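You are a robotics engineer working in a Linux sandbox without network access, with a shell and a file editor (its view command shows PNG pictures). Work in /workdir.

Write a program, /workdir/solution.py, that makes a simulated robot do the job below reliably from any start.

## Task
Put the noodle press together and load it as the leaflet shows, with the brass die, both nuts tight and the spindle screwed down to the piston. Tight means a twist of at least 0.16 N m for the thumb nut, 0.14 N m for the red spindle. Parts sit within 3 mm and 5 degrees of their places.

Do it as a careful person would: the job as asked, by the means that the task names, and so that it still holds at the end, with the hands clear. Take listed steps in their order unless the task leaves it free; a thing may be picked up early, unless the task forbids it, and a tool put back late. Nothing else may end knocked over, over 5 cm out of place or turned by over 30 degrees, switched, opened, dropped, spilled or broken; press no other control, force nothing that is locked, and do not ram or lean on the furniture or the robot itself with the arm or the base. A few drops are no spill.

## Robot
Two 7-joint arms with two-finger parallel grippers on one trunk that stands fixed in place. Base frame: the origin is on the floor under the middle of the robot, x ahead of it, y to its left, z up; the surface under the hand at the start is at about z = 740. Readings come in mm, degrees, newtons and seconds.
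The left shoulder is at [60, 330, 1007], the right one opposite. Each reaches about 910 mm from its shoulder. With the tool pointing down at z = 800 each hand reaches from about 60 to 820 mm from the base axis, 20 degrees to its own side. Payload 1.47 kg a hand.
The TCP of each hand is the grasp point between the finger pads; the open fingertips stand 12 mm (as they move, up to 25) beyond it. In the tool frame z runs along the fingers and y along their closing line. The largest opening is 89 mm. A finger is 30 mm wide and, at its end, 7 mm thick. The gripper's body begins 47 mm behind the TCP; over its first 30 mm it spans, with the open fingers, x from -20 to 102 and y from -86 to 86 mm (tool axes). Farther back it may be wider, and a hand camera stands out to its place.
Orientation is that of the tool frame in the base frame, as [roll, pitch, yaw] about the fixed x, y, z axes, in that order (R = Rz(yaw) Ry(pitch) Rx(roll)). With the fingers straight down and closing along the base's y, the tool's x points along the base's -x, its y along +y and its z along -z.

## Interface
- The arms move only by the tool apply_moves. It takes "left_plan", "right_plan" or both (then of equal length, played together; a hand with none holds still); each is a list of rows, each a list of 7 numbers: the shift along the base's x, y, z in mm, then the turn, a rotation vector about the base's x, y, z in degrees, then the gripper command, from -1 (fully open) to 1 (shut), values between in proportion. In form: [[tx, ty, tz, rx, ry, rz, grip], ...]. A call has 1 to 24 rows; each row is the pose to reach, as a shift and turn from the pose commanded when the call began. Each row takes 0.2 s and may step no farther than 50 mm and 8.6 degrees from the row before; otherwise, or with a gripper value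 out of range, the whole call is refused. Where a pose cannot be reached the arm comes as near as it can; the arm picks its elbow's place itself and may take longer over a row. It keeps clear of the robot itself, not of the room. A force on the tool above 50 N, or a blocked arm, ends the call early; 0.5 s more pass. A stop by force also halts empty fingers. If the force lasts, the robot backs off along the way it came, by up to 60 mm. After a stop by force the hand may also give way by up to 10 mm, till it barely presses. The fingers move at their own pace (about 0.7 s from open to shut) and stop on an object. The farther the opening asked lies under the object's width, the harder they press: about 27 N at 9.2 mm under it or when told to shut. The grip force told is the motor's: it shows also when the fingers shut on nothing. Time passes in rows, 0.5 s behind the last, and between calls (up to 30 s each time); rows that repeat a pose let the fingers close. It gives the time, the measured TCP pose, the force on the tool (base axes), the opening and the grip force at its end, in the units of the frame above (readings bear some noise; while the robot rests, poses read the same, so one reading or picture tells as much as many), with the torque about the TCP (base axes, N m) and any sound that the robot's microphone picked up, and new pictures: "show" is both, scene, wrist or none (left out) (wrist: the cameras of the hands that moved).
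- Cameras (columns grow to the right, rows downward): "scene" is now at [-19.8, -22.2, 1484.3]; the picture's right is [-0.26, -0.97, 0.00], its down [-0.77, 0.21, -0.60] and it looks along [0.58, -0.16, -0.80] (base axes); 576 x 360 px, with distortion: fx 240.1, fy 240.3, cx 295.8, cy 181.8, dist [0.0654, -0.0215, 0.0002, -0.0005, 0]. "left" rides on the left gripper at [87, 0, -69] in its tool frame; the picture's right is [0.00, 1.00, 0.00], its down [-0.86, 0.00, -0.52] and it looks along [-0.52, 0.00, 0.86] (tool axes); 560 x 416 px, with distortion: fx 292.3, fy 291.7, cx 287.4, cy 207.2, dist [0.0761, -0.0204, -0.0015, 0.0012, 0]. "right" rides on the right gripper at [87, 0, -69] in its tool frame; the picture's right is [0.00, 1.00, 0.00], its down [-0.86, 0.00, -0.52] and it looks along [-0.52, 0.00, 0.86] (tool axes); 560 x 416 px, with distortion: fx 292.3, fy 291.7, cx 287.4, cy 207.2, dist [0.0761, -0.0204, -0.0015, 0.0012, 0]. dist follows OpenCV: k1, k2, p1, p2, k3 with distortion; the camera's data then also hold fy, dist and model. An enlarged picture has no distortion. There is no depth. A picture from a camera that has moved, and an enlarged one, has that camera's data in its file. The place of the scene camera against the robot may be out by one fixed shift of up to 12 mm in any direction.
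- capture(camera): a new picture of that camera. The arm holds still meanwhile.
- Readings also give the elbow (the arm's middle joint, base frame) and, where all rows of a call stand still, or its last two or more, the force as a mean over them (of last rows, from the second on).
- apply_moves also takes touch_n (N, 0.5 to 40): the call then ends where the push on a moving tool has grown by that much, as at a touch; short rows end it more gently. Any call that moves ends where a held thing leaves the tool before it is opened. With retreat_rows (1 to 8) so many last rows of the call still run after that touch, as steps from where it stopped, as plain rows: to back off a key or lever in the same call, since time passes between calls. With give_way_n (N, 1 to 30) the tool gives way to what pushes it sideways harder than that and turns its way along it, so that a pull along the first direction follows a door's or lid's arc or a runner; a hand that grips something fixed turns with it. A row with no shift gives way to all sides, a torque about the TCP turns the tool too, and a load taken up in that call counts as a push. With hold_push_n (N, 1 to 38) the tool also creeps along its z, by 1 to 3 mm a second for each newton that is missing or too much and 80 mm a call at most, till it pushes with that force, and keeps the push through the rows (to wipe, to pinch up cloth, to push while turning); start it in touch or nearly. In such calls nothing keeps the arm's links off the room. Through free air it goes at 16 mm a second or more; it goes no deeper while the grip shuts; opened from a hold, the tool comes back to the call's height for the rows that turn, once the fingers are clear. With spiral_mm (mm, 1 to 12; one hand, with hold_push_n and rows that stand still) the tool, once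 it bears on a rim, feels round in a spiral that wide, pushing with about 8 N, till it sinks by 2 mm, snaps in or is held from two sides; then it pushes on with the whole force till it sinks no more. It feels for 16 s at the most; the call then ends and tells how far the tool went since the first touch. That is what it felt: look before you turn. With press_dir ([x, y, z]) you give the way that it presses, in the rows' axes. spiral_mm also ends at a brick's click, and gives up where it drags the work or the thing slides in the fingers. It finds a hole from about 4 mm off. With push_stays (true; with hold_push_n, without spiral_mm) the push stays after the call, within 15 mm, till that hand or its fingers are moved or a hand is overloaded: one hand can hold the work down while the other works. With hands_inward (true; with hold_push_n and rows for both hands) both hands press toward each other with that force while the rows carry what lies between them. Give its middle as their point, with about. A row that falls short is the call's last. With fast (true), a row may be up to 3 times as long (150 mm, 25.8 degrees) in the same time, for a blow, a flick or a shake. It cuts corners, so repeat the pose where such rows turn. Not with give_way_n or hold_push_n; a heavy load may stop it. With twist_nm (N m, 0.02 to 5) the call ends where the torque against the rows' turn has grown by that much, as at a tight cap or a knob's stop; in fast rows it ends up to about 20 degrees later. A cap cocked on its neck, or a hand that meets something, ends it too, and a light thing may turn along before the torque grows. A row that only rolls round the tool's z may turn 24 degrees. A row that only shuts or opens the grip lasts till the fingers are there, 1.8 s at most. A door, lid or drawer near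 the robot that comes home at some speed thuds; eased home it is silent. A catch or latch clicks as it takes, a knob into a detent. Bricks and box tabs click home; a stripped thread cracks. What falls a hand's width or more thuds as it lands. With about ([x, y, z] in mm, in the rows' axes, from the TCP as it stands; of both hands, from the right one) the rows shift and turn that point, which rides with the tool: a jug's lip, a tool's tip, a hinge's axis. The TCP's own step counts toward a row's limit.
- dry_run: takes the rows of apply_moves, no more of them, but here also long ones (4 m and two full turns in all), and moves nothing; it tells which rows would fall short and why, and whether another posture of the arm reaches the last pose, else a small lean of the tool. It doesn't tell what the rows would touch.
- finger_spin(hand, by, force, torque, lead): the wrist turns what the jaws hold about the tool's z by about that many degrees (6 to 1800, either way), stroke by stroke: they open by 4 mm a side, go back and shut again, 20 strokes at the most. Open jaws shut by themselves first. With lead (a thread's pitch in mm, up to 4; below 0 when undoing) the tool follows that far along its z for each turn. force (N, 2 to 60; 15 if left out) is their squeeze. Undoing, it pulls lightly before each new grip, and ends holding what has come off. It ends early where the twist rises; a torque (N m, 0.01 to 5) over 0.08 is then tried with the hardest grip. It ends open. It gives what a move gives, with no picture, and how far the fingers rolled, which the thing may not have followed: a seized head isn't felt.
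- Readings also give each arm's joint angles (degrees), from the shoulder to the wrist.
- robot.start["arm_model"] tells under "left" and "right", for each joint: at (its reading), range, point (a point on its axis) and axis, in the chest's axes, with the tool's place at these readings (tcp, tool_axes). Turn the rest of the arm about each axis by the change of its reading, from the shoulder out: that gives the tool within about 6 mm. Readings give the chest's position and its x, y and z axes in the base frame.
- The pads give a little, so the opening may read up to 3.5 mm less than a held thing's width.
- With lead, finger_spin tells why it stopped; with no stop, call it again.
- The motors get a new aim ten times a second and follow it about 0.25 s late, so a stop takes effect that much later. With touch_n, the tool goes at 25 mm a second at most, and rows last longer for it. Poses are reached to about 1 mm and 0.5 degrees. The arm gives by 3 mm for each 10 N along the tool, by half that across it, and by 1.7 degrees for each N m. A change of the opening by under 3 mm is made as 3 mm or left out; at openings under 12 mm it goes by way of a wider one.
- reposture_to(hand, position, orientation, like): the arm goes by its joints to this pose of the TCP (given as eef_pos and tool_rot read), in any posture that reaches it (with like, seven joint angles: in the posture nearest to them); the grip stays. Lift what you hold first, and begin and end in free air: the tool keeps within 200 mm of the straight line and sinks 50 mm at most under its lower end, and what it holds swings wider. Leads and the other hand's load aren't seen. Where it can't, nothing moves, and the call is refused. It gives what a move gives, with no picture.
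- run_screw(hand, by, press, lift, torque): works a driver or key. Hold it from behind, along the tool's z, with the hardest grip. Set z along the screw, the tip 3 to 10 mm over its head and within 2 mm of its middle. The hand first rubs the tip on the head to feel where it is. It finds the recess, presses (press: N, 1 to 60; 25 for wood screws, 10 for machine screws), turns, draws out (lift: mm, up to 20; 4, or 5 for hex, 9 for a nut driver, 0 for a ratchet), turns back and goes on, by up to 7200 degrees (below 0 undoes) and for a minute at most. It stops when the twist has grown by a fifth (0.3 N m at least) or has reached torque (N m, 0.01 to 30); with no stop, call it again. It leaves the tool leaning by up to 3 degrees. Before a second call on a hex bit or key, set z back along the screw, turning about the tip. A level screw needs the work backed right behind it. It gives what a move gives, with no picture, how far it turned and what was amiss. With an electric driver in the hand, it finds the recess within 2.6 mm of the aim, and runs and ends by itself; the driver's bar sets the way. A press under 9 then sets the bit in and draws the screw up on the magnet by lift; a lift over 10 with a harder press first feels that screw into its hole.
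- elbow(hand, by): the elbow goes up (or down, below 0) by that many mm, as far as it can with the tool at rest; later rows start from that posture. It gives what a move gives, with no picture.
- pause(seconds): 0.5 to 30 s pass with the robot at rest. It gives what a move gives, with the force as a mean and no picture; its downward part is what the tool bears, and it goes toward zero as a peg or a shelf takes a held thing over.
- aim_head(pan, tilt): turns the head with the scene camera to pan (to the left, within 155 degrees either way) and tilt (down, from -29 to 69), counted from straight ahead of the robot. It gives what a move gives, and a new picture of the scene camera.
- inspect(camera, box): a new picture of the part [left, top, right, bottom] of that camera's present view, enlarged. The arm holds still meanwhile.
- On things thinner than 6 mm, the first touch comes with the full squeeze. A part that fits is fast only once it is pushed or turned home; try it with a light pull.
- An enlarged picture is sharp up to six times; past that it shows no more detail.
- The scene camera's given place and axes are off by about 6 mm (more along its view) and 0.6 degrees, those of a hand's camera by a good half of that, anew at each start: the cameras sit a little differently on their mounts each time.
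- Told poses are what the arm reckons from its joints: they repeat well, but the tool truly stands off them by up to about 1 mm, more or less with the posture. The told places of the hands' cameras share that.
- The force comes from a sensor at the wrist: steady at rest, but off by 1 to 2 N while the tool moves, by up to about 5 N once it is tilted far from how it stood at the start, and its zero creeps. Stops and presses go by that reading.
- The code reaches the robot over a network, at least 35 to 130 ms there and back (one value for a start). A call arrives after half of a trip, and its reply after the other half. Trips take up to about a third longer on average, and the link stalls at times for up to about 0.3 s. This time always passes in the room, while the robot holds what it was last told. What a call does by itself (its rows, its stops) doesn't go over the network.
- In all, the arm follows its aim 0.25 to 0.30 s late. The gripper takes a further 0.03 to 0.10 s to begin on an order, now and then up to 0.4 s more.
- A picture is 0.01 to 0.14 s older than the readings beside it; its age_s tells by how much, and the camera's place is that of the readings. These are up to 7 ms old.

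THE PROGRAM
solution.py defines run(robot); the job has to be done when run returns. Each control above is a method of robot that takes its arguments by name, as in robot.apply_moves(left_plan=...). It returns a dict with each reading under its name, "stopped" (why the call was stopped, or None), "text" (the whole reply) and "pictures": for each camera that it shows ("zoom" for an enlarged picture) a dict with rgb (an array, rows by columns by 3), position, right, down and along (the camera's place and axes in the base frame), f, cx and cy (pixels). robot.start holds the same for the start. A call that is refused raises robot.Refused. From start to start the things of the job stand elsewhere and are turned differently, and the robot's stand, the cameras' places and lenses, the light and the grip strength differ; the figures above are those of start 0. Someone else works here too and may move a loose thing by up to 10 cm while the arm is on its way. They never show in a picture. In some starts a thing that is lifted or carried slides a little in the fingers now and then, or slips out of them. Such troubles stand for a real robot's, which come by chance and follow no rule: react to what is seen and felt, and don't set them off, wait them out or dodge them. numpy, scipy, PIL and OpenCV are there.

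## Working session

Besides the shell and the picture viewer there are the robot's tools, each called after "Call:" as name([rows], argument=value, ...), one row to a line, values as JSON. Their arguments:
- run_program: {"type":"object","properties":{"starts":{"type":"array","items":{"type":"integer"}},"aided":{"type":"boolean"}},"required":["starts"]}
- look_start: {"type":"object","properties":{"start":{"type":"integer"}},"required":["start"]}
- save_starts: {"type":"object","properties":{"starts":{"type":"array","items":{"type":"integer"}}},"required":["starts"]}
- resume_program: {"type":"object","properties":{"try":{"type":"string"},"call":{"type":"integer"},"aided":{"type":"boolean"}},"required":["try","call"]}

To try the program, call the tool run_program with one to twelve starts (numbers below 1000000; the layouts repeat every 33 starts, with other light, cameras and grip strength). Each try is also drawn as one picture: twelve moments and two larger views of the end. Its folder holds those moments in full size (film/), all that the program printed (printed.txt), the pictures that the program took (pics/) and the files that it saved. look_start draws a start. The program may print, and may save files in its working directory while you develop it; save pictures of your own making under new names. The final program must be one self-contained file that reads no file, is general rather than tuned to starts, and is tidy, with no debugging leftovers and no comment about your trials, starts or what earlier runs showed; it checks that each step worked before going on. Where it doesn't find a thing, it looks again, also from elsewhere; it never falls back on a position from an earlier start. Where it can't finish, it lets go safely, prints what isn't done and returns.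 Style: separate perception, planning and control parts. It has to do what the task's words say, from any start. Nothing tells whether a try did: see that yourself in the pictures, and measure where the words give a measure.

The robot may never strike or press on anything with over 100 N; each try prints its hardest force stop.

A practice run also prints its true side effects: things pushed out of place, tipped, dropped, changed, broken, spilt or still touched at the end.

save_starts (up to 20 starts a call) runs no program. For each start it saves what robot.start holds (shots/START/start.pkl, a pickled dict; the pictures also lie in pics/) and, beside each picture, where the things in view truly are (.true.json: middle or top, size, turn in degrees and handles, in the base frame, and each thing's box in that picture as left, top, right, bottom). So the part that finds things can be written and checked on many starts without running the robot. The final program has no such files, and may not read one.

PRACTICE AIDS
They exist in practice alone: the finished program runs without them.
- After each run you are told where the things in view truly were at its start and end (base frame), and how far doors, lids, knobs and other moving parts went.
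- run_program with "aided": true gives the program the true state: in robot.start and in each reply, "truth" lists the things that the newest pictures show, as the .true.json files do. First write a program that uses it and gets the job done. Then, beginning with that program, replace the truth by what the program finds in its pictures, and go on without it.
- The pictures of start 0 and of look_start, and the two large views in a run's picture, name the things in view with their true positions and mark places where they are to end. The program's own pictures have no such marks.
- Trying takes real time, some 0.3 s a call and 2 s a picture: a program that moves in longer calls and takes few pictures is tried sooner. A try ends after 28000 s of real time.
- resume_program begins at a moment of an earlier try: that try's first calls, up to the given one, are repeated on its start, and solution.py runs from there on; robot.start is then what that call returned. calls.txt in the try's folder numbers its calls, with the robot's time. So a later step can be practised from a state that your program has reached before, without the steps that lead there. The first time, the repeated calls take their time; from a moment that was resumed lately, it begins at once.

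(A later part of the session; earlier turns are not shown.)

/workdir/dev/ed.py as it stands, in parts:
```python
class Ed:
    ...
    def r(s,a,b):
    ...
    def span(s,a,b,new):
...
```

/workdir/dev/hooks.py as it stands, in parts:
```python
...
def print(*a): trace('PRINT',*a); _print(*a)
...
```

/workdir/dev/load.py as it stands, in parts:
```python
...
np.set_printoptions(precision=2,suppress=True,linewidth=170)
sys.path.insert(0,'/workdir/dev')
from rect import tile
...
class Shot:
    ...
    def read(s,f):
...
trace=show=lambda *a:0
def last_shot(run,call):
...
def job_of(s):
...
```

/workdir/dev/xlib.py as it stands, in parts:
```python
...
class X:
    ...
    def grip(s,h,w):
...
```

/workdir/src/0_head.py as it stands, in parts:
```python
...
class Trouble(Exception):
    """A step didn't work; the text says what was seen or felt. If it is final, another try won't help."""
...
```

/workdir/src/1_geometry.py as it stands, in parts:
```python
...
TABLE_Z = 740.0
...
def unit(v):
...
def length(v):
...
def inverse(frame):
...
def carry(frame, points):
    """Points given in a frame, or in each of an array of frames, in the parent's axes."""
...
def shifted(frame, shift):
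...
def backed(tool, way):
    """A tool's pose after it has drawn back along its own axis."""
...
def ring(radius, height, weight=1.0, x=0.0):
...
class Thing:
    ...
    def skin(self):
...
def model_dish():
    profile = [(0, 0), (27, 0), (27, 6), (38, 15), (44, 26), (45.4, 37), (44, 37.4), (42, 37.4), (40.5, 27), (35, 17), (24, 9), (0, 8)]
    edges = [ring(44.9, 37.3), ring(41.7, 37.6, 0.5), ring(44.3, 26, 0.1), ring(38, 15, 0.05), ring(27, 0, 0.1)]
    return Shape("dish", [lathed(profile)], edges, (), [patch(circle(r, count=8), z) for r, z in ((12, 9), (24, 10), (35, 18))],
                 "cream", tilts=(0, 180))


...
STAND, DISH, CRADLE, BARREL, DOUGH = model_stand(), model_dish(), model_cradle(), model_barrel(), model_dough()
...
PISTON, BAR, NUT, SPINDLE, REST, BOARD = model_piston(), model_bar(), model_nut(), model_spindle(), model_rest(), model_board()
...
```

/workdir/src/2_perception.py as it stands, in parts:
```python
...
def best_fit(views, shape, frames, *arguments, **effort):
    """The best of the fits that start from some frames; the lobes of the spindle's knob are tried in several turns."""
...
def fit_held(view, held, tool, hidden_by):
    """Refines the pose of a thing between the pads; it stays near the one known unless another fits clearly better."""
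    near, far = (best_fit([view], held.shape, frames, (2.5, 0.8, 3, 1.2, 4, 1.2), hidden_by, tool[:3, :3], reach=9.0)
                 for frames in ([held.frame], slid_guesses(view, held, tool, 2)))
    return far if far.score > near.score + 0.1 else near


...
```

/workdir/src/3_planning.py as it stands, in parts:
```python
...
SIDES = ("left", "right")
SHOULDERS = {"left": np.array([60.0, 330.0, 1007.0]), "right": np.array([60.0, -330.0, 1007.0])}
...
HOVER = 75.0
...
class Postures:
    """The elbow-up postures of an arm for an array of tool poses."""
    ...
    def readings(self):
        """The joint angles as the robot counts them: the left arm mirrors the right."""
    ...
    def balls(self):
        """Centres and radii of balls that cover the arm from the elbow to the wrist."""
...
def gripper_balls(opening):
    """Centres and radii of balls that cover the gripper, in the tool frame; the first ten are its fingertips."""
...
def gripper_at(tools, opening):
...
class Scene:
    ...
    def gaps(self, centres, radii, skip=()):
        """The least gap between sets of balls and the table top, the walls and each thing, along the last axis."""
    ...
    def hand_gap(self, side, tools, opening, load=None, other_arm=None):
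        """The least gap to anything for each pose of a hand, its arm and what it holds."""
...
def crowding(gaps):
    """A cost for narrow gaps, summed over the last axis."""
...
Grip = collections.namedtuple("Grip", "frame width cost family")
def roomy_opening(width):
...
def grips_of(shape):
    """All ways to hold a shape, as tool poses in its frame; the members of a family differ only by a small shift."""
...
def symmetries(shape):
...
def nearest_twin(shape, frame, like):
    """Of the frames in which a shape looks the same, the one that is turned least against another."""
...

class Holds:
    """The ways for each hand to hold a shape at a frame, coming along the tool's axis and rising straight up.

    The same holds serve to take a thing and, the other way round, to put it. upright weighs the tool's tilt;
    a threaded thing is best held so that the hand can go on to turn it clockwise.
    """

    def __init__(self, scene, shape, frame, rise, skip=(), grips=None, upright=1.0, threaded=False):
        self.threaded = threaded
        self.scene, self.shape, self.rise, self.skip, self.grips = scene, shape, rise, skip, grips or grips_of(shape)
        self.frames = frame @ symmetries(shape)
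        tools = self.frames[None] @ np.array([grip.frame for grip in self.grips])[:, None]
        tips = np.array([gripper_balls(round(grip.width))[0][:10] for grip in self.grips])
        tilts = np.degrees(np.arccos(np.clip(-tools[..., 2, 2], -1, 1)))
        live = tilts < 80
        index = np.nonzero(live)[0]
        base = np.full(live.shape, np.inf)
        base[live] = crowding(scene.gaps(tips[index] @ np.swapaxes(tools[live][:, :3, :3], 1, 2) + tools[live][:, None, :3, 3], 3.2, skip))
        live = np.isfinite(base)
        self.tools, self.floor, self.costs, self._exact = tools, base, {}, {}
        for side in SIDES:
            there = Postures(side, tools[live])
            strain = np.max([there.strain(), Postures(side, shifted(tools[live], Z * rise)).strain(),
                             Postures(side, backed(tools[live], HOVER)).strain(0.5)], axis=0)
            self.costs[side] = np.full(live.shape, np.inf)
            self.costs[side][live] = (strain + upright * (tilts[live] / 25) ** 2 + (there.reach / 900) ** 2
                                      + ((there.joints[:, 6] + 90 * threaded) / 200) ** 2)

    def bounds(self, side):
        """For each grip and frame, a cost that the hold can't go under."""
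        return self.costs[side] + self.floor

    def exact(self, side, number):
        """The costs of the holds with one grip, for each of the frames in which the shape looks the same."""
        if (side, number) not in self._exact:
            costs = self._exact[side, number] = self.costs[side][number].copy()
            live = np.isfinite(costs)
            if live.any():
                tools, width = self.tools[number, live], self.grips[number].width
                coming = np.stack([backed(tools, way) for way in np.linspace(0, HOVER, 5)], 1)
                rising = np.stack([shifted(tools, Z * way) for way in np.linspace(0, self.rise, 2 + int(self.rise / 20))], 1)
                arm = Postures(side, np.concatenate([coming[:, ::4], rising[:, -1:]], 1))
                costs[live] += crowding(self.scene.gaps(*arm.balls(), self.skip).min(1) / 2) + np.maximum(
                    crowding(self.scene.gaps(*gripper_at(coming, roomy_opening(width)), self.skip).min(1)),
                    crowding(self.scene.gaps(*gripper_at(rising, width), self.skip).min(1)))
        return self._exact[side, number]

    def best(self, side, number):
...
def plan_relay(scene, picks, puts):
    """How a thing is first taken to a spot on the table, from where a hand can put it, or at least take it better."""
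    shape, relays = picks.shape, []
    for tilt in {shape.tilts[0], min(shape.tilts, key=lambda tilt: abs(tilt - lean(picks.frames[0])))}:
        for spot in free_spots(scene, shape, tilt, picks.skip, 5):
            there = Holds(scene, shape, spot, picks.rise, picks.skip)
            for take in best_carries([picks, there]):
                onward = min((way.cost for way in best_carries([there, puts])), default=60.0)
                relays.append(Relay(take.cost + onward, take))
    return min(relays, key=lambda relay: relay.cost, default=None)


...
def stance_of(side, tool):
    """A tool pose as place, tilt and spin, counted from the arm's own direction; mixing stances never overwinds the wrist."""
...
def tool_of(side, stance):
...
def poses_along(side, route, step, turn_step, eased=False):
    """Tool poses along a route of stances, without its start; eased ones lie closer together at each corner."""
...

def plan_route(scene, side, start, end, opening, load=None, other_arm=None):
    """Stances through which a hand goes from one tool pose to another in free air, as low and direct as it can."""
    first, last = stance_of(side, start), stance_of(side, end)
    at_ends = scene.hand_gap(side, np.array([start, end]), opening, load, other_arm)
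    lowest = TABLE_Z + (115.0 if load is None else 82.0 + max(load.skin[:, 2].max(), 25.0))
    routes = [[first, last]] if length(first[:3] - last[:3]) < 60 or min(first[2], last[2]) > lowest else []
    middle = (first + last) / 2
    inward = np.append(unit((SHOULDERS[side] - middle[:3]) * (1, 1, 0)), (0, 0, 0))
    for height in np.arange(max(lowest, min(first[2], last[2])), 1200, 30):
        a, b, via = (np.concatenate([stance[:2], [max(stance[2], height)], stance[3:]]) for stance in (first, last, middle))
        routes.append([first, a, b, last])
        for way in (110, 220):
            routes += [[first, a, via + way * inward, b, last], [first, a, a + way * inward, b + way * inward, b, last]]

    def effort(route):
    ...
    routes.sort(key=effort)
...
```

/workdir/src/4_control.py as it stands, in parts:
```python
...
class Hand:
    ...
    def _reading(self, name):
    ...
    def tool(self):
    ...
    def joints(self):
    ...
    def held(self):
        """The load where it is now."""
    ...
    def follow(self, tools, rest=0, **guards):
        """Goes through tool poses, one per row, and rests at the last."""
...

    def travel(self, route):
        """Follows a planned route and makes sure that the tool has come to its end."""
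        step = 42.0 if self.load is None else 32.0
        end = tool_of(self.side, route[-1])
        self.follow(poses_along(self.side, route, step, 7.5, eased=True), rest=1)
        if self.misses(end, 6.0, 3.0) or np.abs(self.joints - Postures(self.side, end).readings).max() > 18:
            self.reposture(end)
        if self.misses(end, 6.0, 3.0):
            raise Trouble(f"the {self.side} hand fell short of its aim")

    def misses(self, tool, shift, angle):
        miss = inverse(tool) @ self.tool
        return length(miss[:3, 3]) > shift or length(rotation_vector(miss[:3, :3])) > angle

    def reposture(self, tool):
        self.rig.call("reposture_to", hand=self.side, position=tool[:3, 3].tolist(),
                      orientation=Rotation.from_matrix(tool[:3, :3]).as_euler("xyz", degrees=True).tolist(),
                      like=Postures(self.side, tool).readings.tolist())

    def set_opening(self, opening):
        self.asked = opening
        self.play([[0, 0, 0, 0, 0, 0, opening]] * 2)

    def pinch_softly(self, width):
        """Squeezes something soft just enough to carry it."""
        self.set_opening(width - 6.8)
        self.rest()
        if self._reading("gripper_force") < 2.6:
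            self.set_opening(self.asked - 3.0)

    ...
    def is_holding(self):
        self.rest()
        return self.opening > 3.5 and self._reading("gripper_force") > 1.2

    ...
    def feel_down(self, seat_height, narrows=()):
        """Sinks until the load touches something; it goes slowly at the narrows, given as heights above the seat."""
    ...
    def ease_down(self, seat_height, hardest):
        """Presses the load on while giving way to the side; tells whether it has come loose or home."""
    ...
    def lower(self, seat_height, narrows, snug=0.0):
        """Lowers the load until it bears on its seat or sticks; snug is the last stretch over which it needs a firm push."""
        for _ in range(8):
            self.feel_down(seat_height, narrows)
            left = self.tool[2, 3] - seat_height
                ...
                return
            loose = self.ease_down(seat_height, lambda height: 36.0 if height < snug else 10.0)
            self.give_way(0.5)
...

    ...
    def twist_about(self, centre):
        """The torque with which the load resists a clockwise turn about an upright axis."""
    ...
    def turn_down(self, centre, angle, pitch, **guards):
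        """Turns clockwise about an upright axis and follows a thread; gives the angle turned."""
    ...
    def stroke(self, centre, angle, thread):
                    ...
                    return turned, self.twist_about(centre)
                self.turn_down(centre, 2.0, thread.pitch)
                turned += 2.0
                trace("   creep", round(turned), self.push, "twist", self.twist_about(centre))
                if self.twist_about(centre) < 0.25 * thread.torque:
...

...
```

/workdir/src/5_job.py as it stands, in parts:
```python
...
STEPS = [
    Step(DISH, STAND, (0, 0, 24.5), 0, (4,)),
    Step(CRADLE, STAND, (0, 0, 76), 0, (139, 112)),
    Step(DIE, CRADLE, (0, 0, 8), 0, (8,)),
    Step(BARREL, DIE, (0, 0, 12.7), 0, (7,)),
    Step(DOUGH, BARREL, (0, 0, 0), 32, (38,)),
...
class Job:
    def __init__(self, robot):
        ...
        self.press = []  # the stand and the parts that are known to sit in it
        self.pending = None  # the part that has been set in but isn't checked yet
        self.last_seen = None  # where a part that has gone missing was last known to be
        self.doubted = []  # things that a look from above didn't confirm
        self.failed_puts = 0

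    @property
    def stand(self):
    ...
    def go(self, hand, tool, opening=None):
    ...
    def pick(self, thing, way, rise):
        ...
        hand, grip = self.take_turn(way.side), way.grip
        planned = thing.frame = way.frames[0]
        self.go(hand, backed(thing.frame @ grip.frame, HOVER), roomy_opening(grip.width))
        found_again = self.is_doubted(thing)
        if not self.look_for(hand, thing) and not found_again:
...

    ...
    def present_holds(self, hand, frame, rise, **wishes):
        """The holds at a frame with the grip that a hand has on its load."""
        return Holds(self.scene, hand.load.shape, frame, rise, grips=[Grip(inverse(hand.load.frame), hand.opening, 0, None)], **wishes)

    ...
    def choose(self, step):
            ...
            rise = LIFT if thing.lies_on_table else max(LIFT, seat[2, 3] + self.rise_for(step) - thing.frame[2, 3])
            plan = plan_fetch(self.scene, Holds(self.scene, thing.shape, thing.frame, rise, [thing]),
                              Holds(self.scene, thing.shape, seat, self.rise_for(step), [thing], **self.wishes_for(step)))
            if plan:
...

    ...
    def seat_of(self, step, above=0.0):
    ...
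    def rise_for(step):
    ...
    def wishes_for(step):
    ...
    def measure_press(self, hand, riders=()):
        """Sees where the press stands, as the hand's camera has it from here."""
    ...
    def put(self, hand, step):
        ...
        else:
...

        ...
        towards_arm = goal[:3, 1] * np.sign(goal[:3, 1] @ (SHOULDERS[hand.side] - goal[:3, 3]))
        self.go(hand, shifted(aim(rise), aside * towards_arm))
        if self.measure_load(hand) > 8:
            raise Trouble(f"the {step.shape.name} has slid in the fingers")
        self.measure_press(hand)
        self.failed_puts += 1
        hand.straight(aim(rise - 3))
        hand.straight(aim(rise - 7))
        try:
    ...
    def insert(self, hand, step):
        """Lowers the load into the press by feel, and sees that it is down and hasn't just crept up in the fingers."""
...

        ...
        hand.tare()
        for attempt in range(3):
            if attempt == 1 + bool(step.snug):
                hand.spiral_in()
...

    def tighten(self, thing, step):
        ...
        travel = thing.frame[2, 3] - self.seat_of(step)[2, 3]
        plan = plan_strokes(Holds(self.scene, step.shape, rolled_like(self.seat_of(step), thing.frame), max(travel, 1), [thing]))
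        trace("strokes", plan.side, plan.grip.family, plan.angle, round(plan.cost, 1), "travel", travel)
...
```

```bash
cd /workdir && cat > /tmp/e.py <<'EOF'
import sys; sys.path.insert(0,'/workdir/dev')
from ed import Ed
with Ed('src/1_geometry.py') as e:
    e.r("(44, 26), (45.4, 37), (44, 37.4), (42, 37.4), (40.5, 27)","(43.6, 26), (45, 37), (44, 37.4), (41.7, 37.1), (40.5, 27)")
    e.r("ring(44.9, 37.3), ring(41.7, 37.6, 0.5), ring(44.3, 26, 0.1)","ring(44.9, 37.3), ring(41.7, 37.3), ring(43.9, 26, 0.1)")
with Ed('src/2_perception.py') as e:
    e.r('''    near, far = (best_fit([view], held.shape, frames, (2.5, 0.8, 3, 1.2, 4, 1.2), hidden_by,''','''    spread = (2.5, 1.5, 3, 4, 5, 4) if held.shape is SPINDLE else (2.5, 0.8, 3, 1.2, 4, 1.2)
    near, far = (best_fit([view], held.shape, frames, spread, hidden_by,''')
with Ed('src/3_planning.py') as e:
    e.span('def plan_route(',None,'''def within_reach(side, stance):
    """A stance drawn towards the shoulder until the arm reaches it."""
    inward = np.append(unit((SHOULDERS[side] - stance[:3]) * (1, 1, 0)), (0, 0, 0))
    return stance + inward * 1.3 * max(Postures(side, tool_of(side, stance)).reach - 630, 0)


def plain_routes(side, first, last, lowest):
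    """Routes of stances that rise, cross and sink, some by way of the robot's side; the shortest first."""
    routes = [[first, last]] if length(first[:3] - last[:3]) < 60 or min(first[2], last[2]) > lowest else []
    middle = (first + last) / 2
    inward = np.append(unit((SHOULDERS[side] - middle[:3]) * (1, 1, 0)), (0, 0, 0))
    for height in np.arange(max(lowest, min(first[2], last[2])), 1200, 30):
        a, b, via = (within_reach(side, np.concatenate([stance[:2], [height], stance[3:]])) if stance[2] < height else stance
                     for stance in (first, last, middle))
        routes.append([first, a, b, last])
        for way in (110, 220):
            routes += [[first, a, via + way * inward, b, last], [first, a, a + way * inward, b + way * inward, b, last]]

    def effort(route):
        steps = np.diff(np.array(route)[:, :3], axis=0)
        return np.linalg.norm(steps, axis=1).sum() + np.abs(steps[:, 2]).sum() / 2
    return sorted(routes, key=effort)


def winding_route(first, last, lowest, is_free):
    """Grows free legs from either end towards random stances until they meet; gives None if they don't."""
    scale, random = np.array([1, 1, 1, 3, 3, 1.5]), np.random.default_rng(0)
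    low, high = np.minimum(first, last) - (250, 200, 0, 25, 25, 50), np.maximum(first, last) + (40, 200, 250, 25, 25, 50)
    low[2] = max(low[2], lowest)
    trees = [[first]], [[last]]

    def nearest(tree, stance):
        return min(tree, key=lambda branch: length((branch[-1] - stance) * scale))
    for count in range(500):
        aim = random.uniform(low, high)
        branch = nearest(trees[count % 2], aim)
        end = branch[-1] + (aim - branch[-1]) * min(1.0, 100 / length((aim - branch[-1]) * scale))
        if is_free([branch[-1], end]):
            trees[count % 2].append(branch + [end])
            rest = nearest(trees[1 - count % 2], end)
            if is_free([end, rest[-1]]):
                route = (branch + [end] + rest[::-1])[::-1 if count % 2 else 1]
                for index in range(len(route) - 2, 0, -1):
                    if is_free([route[index - 1], route[index + 1]]):
                        del route[index]
                return route
    return None


def plan_route(scene, side, start, end, opening, load=None, other_arm=None):
    """Stances through which a hand goes from one tool pose to another in free air, as low and direct as it can."""
    first, last = stance_of(side, start), stance_of(side, end)
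    at_ends = scene.hand_gap(side, np.array([start, end]), opening, load, other_arm)
    lowest = TABLE_Z + (115.0 if load is None else 82.0 + max(load.skin[:, 2].max(), 25.0))

    def is_free(route, margin=9.0):
        tools = poses_along(side, route, 14, 6)
        ways = [np.linalg.norm(tools[:, :3, 3] - stance[:3], axis=1) for stance in (first, last)]
        needed = np.minimum(margin, np.minimum(*[gap - 1.5 + 0.1 * way for gap, way in zip(at_ends, ways)]))
        return (np.isfinite(Postures(side, tools[ways[0] > 40]).strain(1.0)).all()
                and (scene.hand_gap(side, tools, opening, load, other_arm) > needed).all())
    for margin, route in itertools.product((22.0, 9.0), plain_routes(side, first, last, lowest)):
        if is_free(route, margin):
            return route
    route = winding_route(first, last, lowest, is_free)
    trace("winding", route and np.round(route))
    if route is None:
        raise Trouble(f"there is no free way for the {side} hand")
    return route
''')
    e.span('class Holds:','    def bounds(self','''class Holds:
    """The ways for each hand to hold a shape at a frame, coming along the tool's axis and leaving with it by a shift.

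    The same holds serve to take a thing and, the other way round, to put it. upright weighs the tool's tilt;
    a threaded thing is best held so that the hand can go on to turn it clockwise; slack (0 to 1) gives up margins.
    """

    def __init__(self, scene, shape, frame, shift, skip=(), grips=None, upright=1.0, threaded=False, slack=0.0):
        self.scene, self.shape, self.shift, self.skip, self.grips = scene, shape, shift, skip, grips or grips_of(shape)
        self.threaded, self.slack = threaded, slack
        self.frames = frame @ symmetries(shape)
        self.tools = tools = self.frames[None] @ np.array([grip.frame for grip in self.grips])[:, None]
        tips = np.array([gripper_balls(round(grip.width))[0][:10] for grip in self.grips])
        tilts = np.degrees(np.arccos(np.clip(-tools[..., 2, 2], -1, 1)))
        live = tilts < 80
        self.floor = np.full(live.shape, np.inf)
        self.floor[live] = self._crowding(carry(tools[live], tips[np.nonzero(live)[0]])[:, None], 3.2)
        live = np.isfinite(self.floor)
        self.costs, self._exact = {}, {}
        for side in SIDES:
            there = Postures(side, tools[live])
            strain = np.max([there.strain(slack), Postures(side, shifted(tools[live], shift)).strain(slack),
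                             Postures(side, backed(tools[live], HOVER)).strain(0.5 + slack)], axis=0)
            self.costs[side] = np.full(live.shape, np.inf)
            self.costs[side][live] = (strain + upright * (tilts[live] / 25) ** 2 + (there.reach / 900) ** 2
                                      + ((there.joints[:, 6] + 90 * threaded) / 200) ** 2)

    def _crowding(self, centres, radii, share=1.0):
        """The cost of the narrowest gaps on ways of sets of balls."""
        return crowding(self.scene.gaps(centres, radii, self.skip).min(1) * share + 3.0 * self.slack)

    def shun(self, tries):
        """Makes holds dearer by how often they have been tried, counted by hand and family."""
        for side in SIDES:
            self.costs[side] += np.array([[0.7 * tries[side, grip.family] ** 2] for grip in self.grips])
        return self

''')
    e.span('                rising = np.stack(','        return self._exact[side, number]','''                leaving = np.stack([shifted(tools, shift) for shift in np.linspace(0, self.shift, 2 + int(length(self.shift) / 20))], 1)
                arm = Postures(side, np.concatenate([coming[:, ::4], leaving[:, -1:]], 1))
                costs[live] += self._crowding(*arm.balls(), 0.5) + np.maximum(
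                    self._crowding(*gripper_at(coming, roomy_opening(width))), self._crowding(*gripper_at(leaving, width)))
''')
    e.r("picks.rise","picks.shift")
with Ed('src/4_control.py') as e:
    e.span('    def travel(self','    def misses(','''    def travel(self, route):
        """Follows a planned route to its end; where the wrist swings far, it goes in stages, so that the arm keeps its posture."""
        tools = poses_along(self.side, route, 42.0 if self.load is None else 32.0, 7.5, eased=True)
        twists = Postures(self.side, tools).joints[:, 4]
        stages = np.abs(np.diff(twists, prepend=twists[0])).cumsum() // 45
        for stage in np.unique(stages):
            end = tools[stages == stage][-1]
            self.follow(tools[stages == stage], rest=1)
            if self.misses(end, 6.0, 3.0) or np.abs(self.joints - Postures(self.side, end).readings).max() > 18:
                self.reposture(end)
            if self.misses(end, 6.0, 3.0):
                raise Trouble(f"the {self.side} hand fell short of its aim")

''')
    e.span('    def reposture(self','    def set_opening','''    def reposture(self, tool):
        """Brings the arm into the posture that the plans count on; if it finds no way there, the elbow is raised first."""
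        posture = Postures(self.side, tool)
        aim = {"hand": self.side, "position": tool[:3, 3].tolist(), "like": posture.readings.tolist(),
               "orientation": Rotation.from_matrix(tool[:3, :3]).as_euler("xyz", degrees=True).tolist()}
        try:
            self.rig.call("reposture_to", **aim)
        except Trouble:
            self.rig.call("elbow", hand=self.side, by=float(np.clip(posture.elbow[2] - self._reading("elbow")[2], 20, 200)))
            self.rig.call("reposture_to", **aim)

''')
    e.r('''self._reading("gripper_force") < 2.6''','''self._reading("gripper_force") < 1.6''')
    e.r('''        self.rest()
        if self._reading("gripper_force") < 1.6''','''        self.rest()
        trace("   soft", self.opening, self._reading("gripper_force"))
        if self._reading("gripper_force") < 1.6''')
    e.r('''self._reading("gripper_force") > 1.2''','''self._reading("gripper_force") > 1.0''')
    e.r('''loose = self.ease_down(seat_height, lambda height: 36.0 if height < snug else 10.0)''','''loose = self.ease_down(seat_height, lambda height: 36.0 if height < snug else gentle)''')
    e.r('''        for _ in range(8):
            self.feel_down(''','''        gentle = 2.0 if self.load.shape is DOUGH else 10.0
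        for _ in range(8):
            self.feel_down(''')
    e.r('''                self.turn_down(centre, 2.0, thread.pitch)
                turned += 2.0
''','''                creep = 2.0 if self.twist_about(centre) < 0.65 * thread.torque else 1.0
                self.turn_down(centre, creep, thread.pitch)
                turned += creep
''')
with Ed('src/5_job.py') as e:
    e.r('''        return Holds(self.scene, hand.load.shape, frame, rise, grips=[Grip(inverse(hand.load.frame), hand.opening, 0, None)], **wishes)''',
        '''        grip = Grip(inverse(hand.load.frame), hand.opening, 0, None)
        return Holds(self.scene, hand.load.shape, frame, Z * rise, grips=[grip], slack=0.7, **wishes)''')
    e.r('''Holds(self.scene, thing.shape, thing.frame, rise, [thing]),''','''Holds(self.scene, thing.shape, thing.frame, Z * rise, [thing]).shun(self.tries),''')
    e.r('''seat, self.rise_for(step), [thing]''','''seat, Z * self.rise_for(step), [thing]''')
    e.r('''max(travel, 1), [thing]''','''Z * max(travel, 1), [thing]''')
    e.r('''        self.failed_puts = 0

''','''        self.tries = collections.Counter()  # the grips tried in the present step, by hand and family
        self.failed_puts = 0  # with the present grip

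''')
    e.r('''        planned = thing.frame = way.frames[0]
''','''        planned = thing.frame = way.frames[0]
        self.tries[way.side, grip.family] += 1
''')
    e.r('''        self.pending = None

    def recover''','''        self.pending = None
        self.tries.clear()

    def recover''')
    e.r('''        self.go(hand, shifted(aim(rise), aside * towards_arm))
''','''        self.failed_puts += 1
        self.go(hand, shifted(aim(rise), aside * towards_arm))
''')
    e.r('''        self.measure_press(hand)
        self.failed_puts += 1
''','''        self.measure_press(hand)
''')
    e.r('''        for attempt in range(3):
            if attempt == 1 + bool(step.snug):''','''        for attempt in range(1 if step.shape is DOUGH else 3):
            if attempt == 1 + bool(step.snug):''')
EOF
python3 /tmp/e.py; cat > /tmp/r1.py <<'EOF'
exec(open('/workdir/dev/load.py').read())
for run,call,k in (('026_start11',194,6),('026_start14',225,7),('026_start18',252,7),('026_start12',90,2)):
    s=last_shot(run,call); job=job_of(s); step=STEPS[k]; rise=job.rise_for(step)
    H=Holds(s.scene,step.shape,job.seat_of(step,step.fall),Z*rise,grips=[Grip(inverse(s.load.frame),s.opening,0,None)],slack=.7,**job.wishes_for(step))
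    cost,goal=H.best(s.side,0)
    aim=nearest_twin(step.shape,job.seat_of(step,step.fall+rise),goal)@inverse(s.load.frame)
    aside=0 if step.shape.period!=180 else step.shape.skin[:,1].max()+12
    end=shifted(aim,aside*goal[:3,1]*np.sign(goal[:3,1]@(SHOULDERS[s.side]-goal[:3,3])))
    t=time.time(); r=plan_route(s.scene,s.side,s.tool,end,s.opening,s.load); print(run,cost,time.time()-t,'\n',np.round(r))
    pr=plain_routes; plain_routes=lambda *a:[]
    t=time.time(); r=plan_route(s.scene,s.side,s.tool,end,s.opening,s.load); print('  rrt',time.time()-t,np.round(r)[1:-1].tolist()); plain_routes=pr
EOF
python3 /tmp/r1.py
```

```text
026_start11 1.9463249459319047 0.031077861785888672 
 [[ 783. -193.  810.  -29.   -9.  -73.]
 [ 765. -196.  915.  -29.   -9.  -73.]
 [ 560.    1. 1001.  -20.  -23.  -41.]
 [ 560.    1. 1001.  -20.  -23.  -41.]]
  rrt 0.018772602081298828 []
026_start14 1.0290329185726372 0.058060407638549805 
 [[ 722.  -54.  812.    4.   -3.   52.]
 [ 672.  -74. 1005.    4.   -3.   52.]
 [ 581.  -30. 1005.    4.   -3.   62.]
 [ 581.  -30. 1002.    4.   -3.   62.]]
  rrt 0.034380197525024414 [[676.0, -50.0, 973.0, -1.0, 1.0, 51.0]]
026_start18 1.227639935594534 0.05581474304199219 
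 [[ 699.  -57.  812.    5.   -1.   82.]
 [ 659.  -74. 1005.    5.   -1.   82.]
 [ 584.    4. 1005.    3.   -4.   36.]
 [ 584.    4. 1002.    3.   -4.   36.]]
  rrt 0.032592058181762695 [[665.0, -98.0, 991.0, 8.0, 5.0, 79.0]]
026_start12 1.7054672379697737 0.053846120834350586 
 [[754. 149. 812.  -0. -10.  -0.]
 [754. 149. 918.  -0. -10.  -0.]
 [676.  32. 918.  -2.  -9. -13.]
 [676.  32. 879.  -2.  -9. -13.]]
  rrt 0.0471644401550293 [[687.0, 173.0, 969.0, 2.0, -7.0, -7.0], [680.0, 33.0, 895.0, 10.0, -8.0, -28.0]]
```

```bash
cd /workdir; ls; wc -l src/*.py; ls dev; ls runs | tail -30
```

```text
dev
mont.py
pics
runs
shots
solution.py
src
start0
tab.py
    31 src/0_head.py
   452 src/1_geometry.py
   457 src/2_perception.py
   538 src/3_planning.py
   347 src/4_control.py
   531 src/5_job.py
  2356 total
c1.py
c2.py
c3.py
dims.py
e1.py
ed.py
endstate.py
hooks.py
kin.py
load.py
loads.py
mk.py
mk.sh
p1.py
rect.py
sheet.py
sol_026.py
t1.py
t2.py
t3.py
t4.py
t5.py
t6.py
t7.py
x1.py
x2.py
x3.py
x4.py
xlib.py
015_start2
016_start2
017_start2
018_start2
019_start2
020_start2
021_start2
022_start2
023_start2
024_start1
024_start3
024_start4
025_start0
025_start1
025_start3
025_start4
025_start7
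025_start8
026_start10
026_start11
026_start12
026_start13
026_start14
026_start15
026_start16
026_start17
026_start18
026_start5
026_start6
026_start9
```

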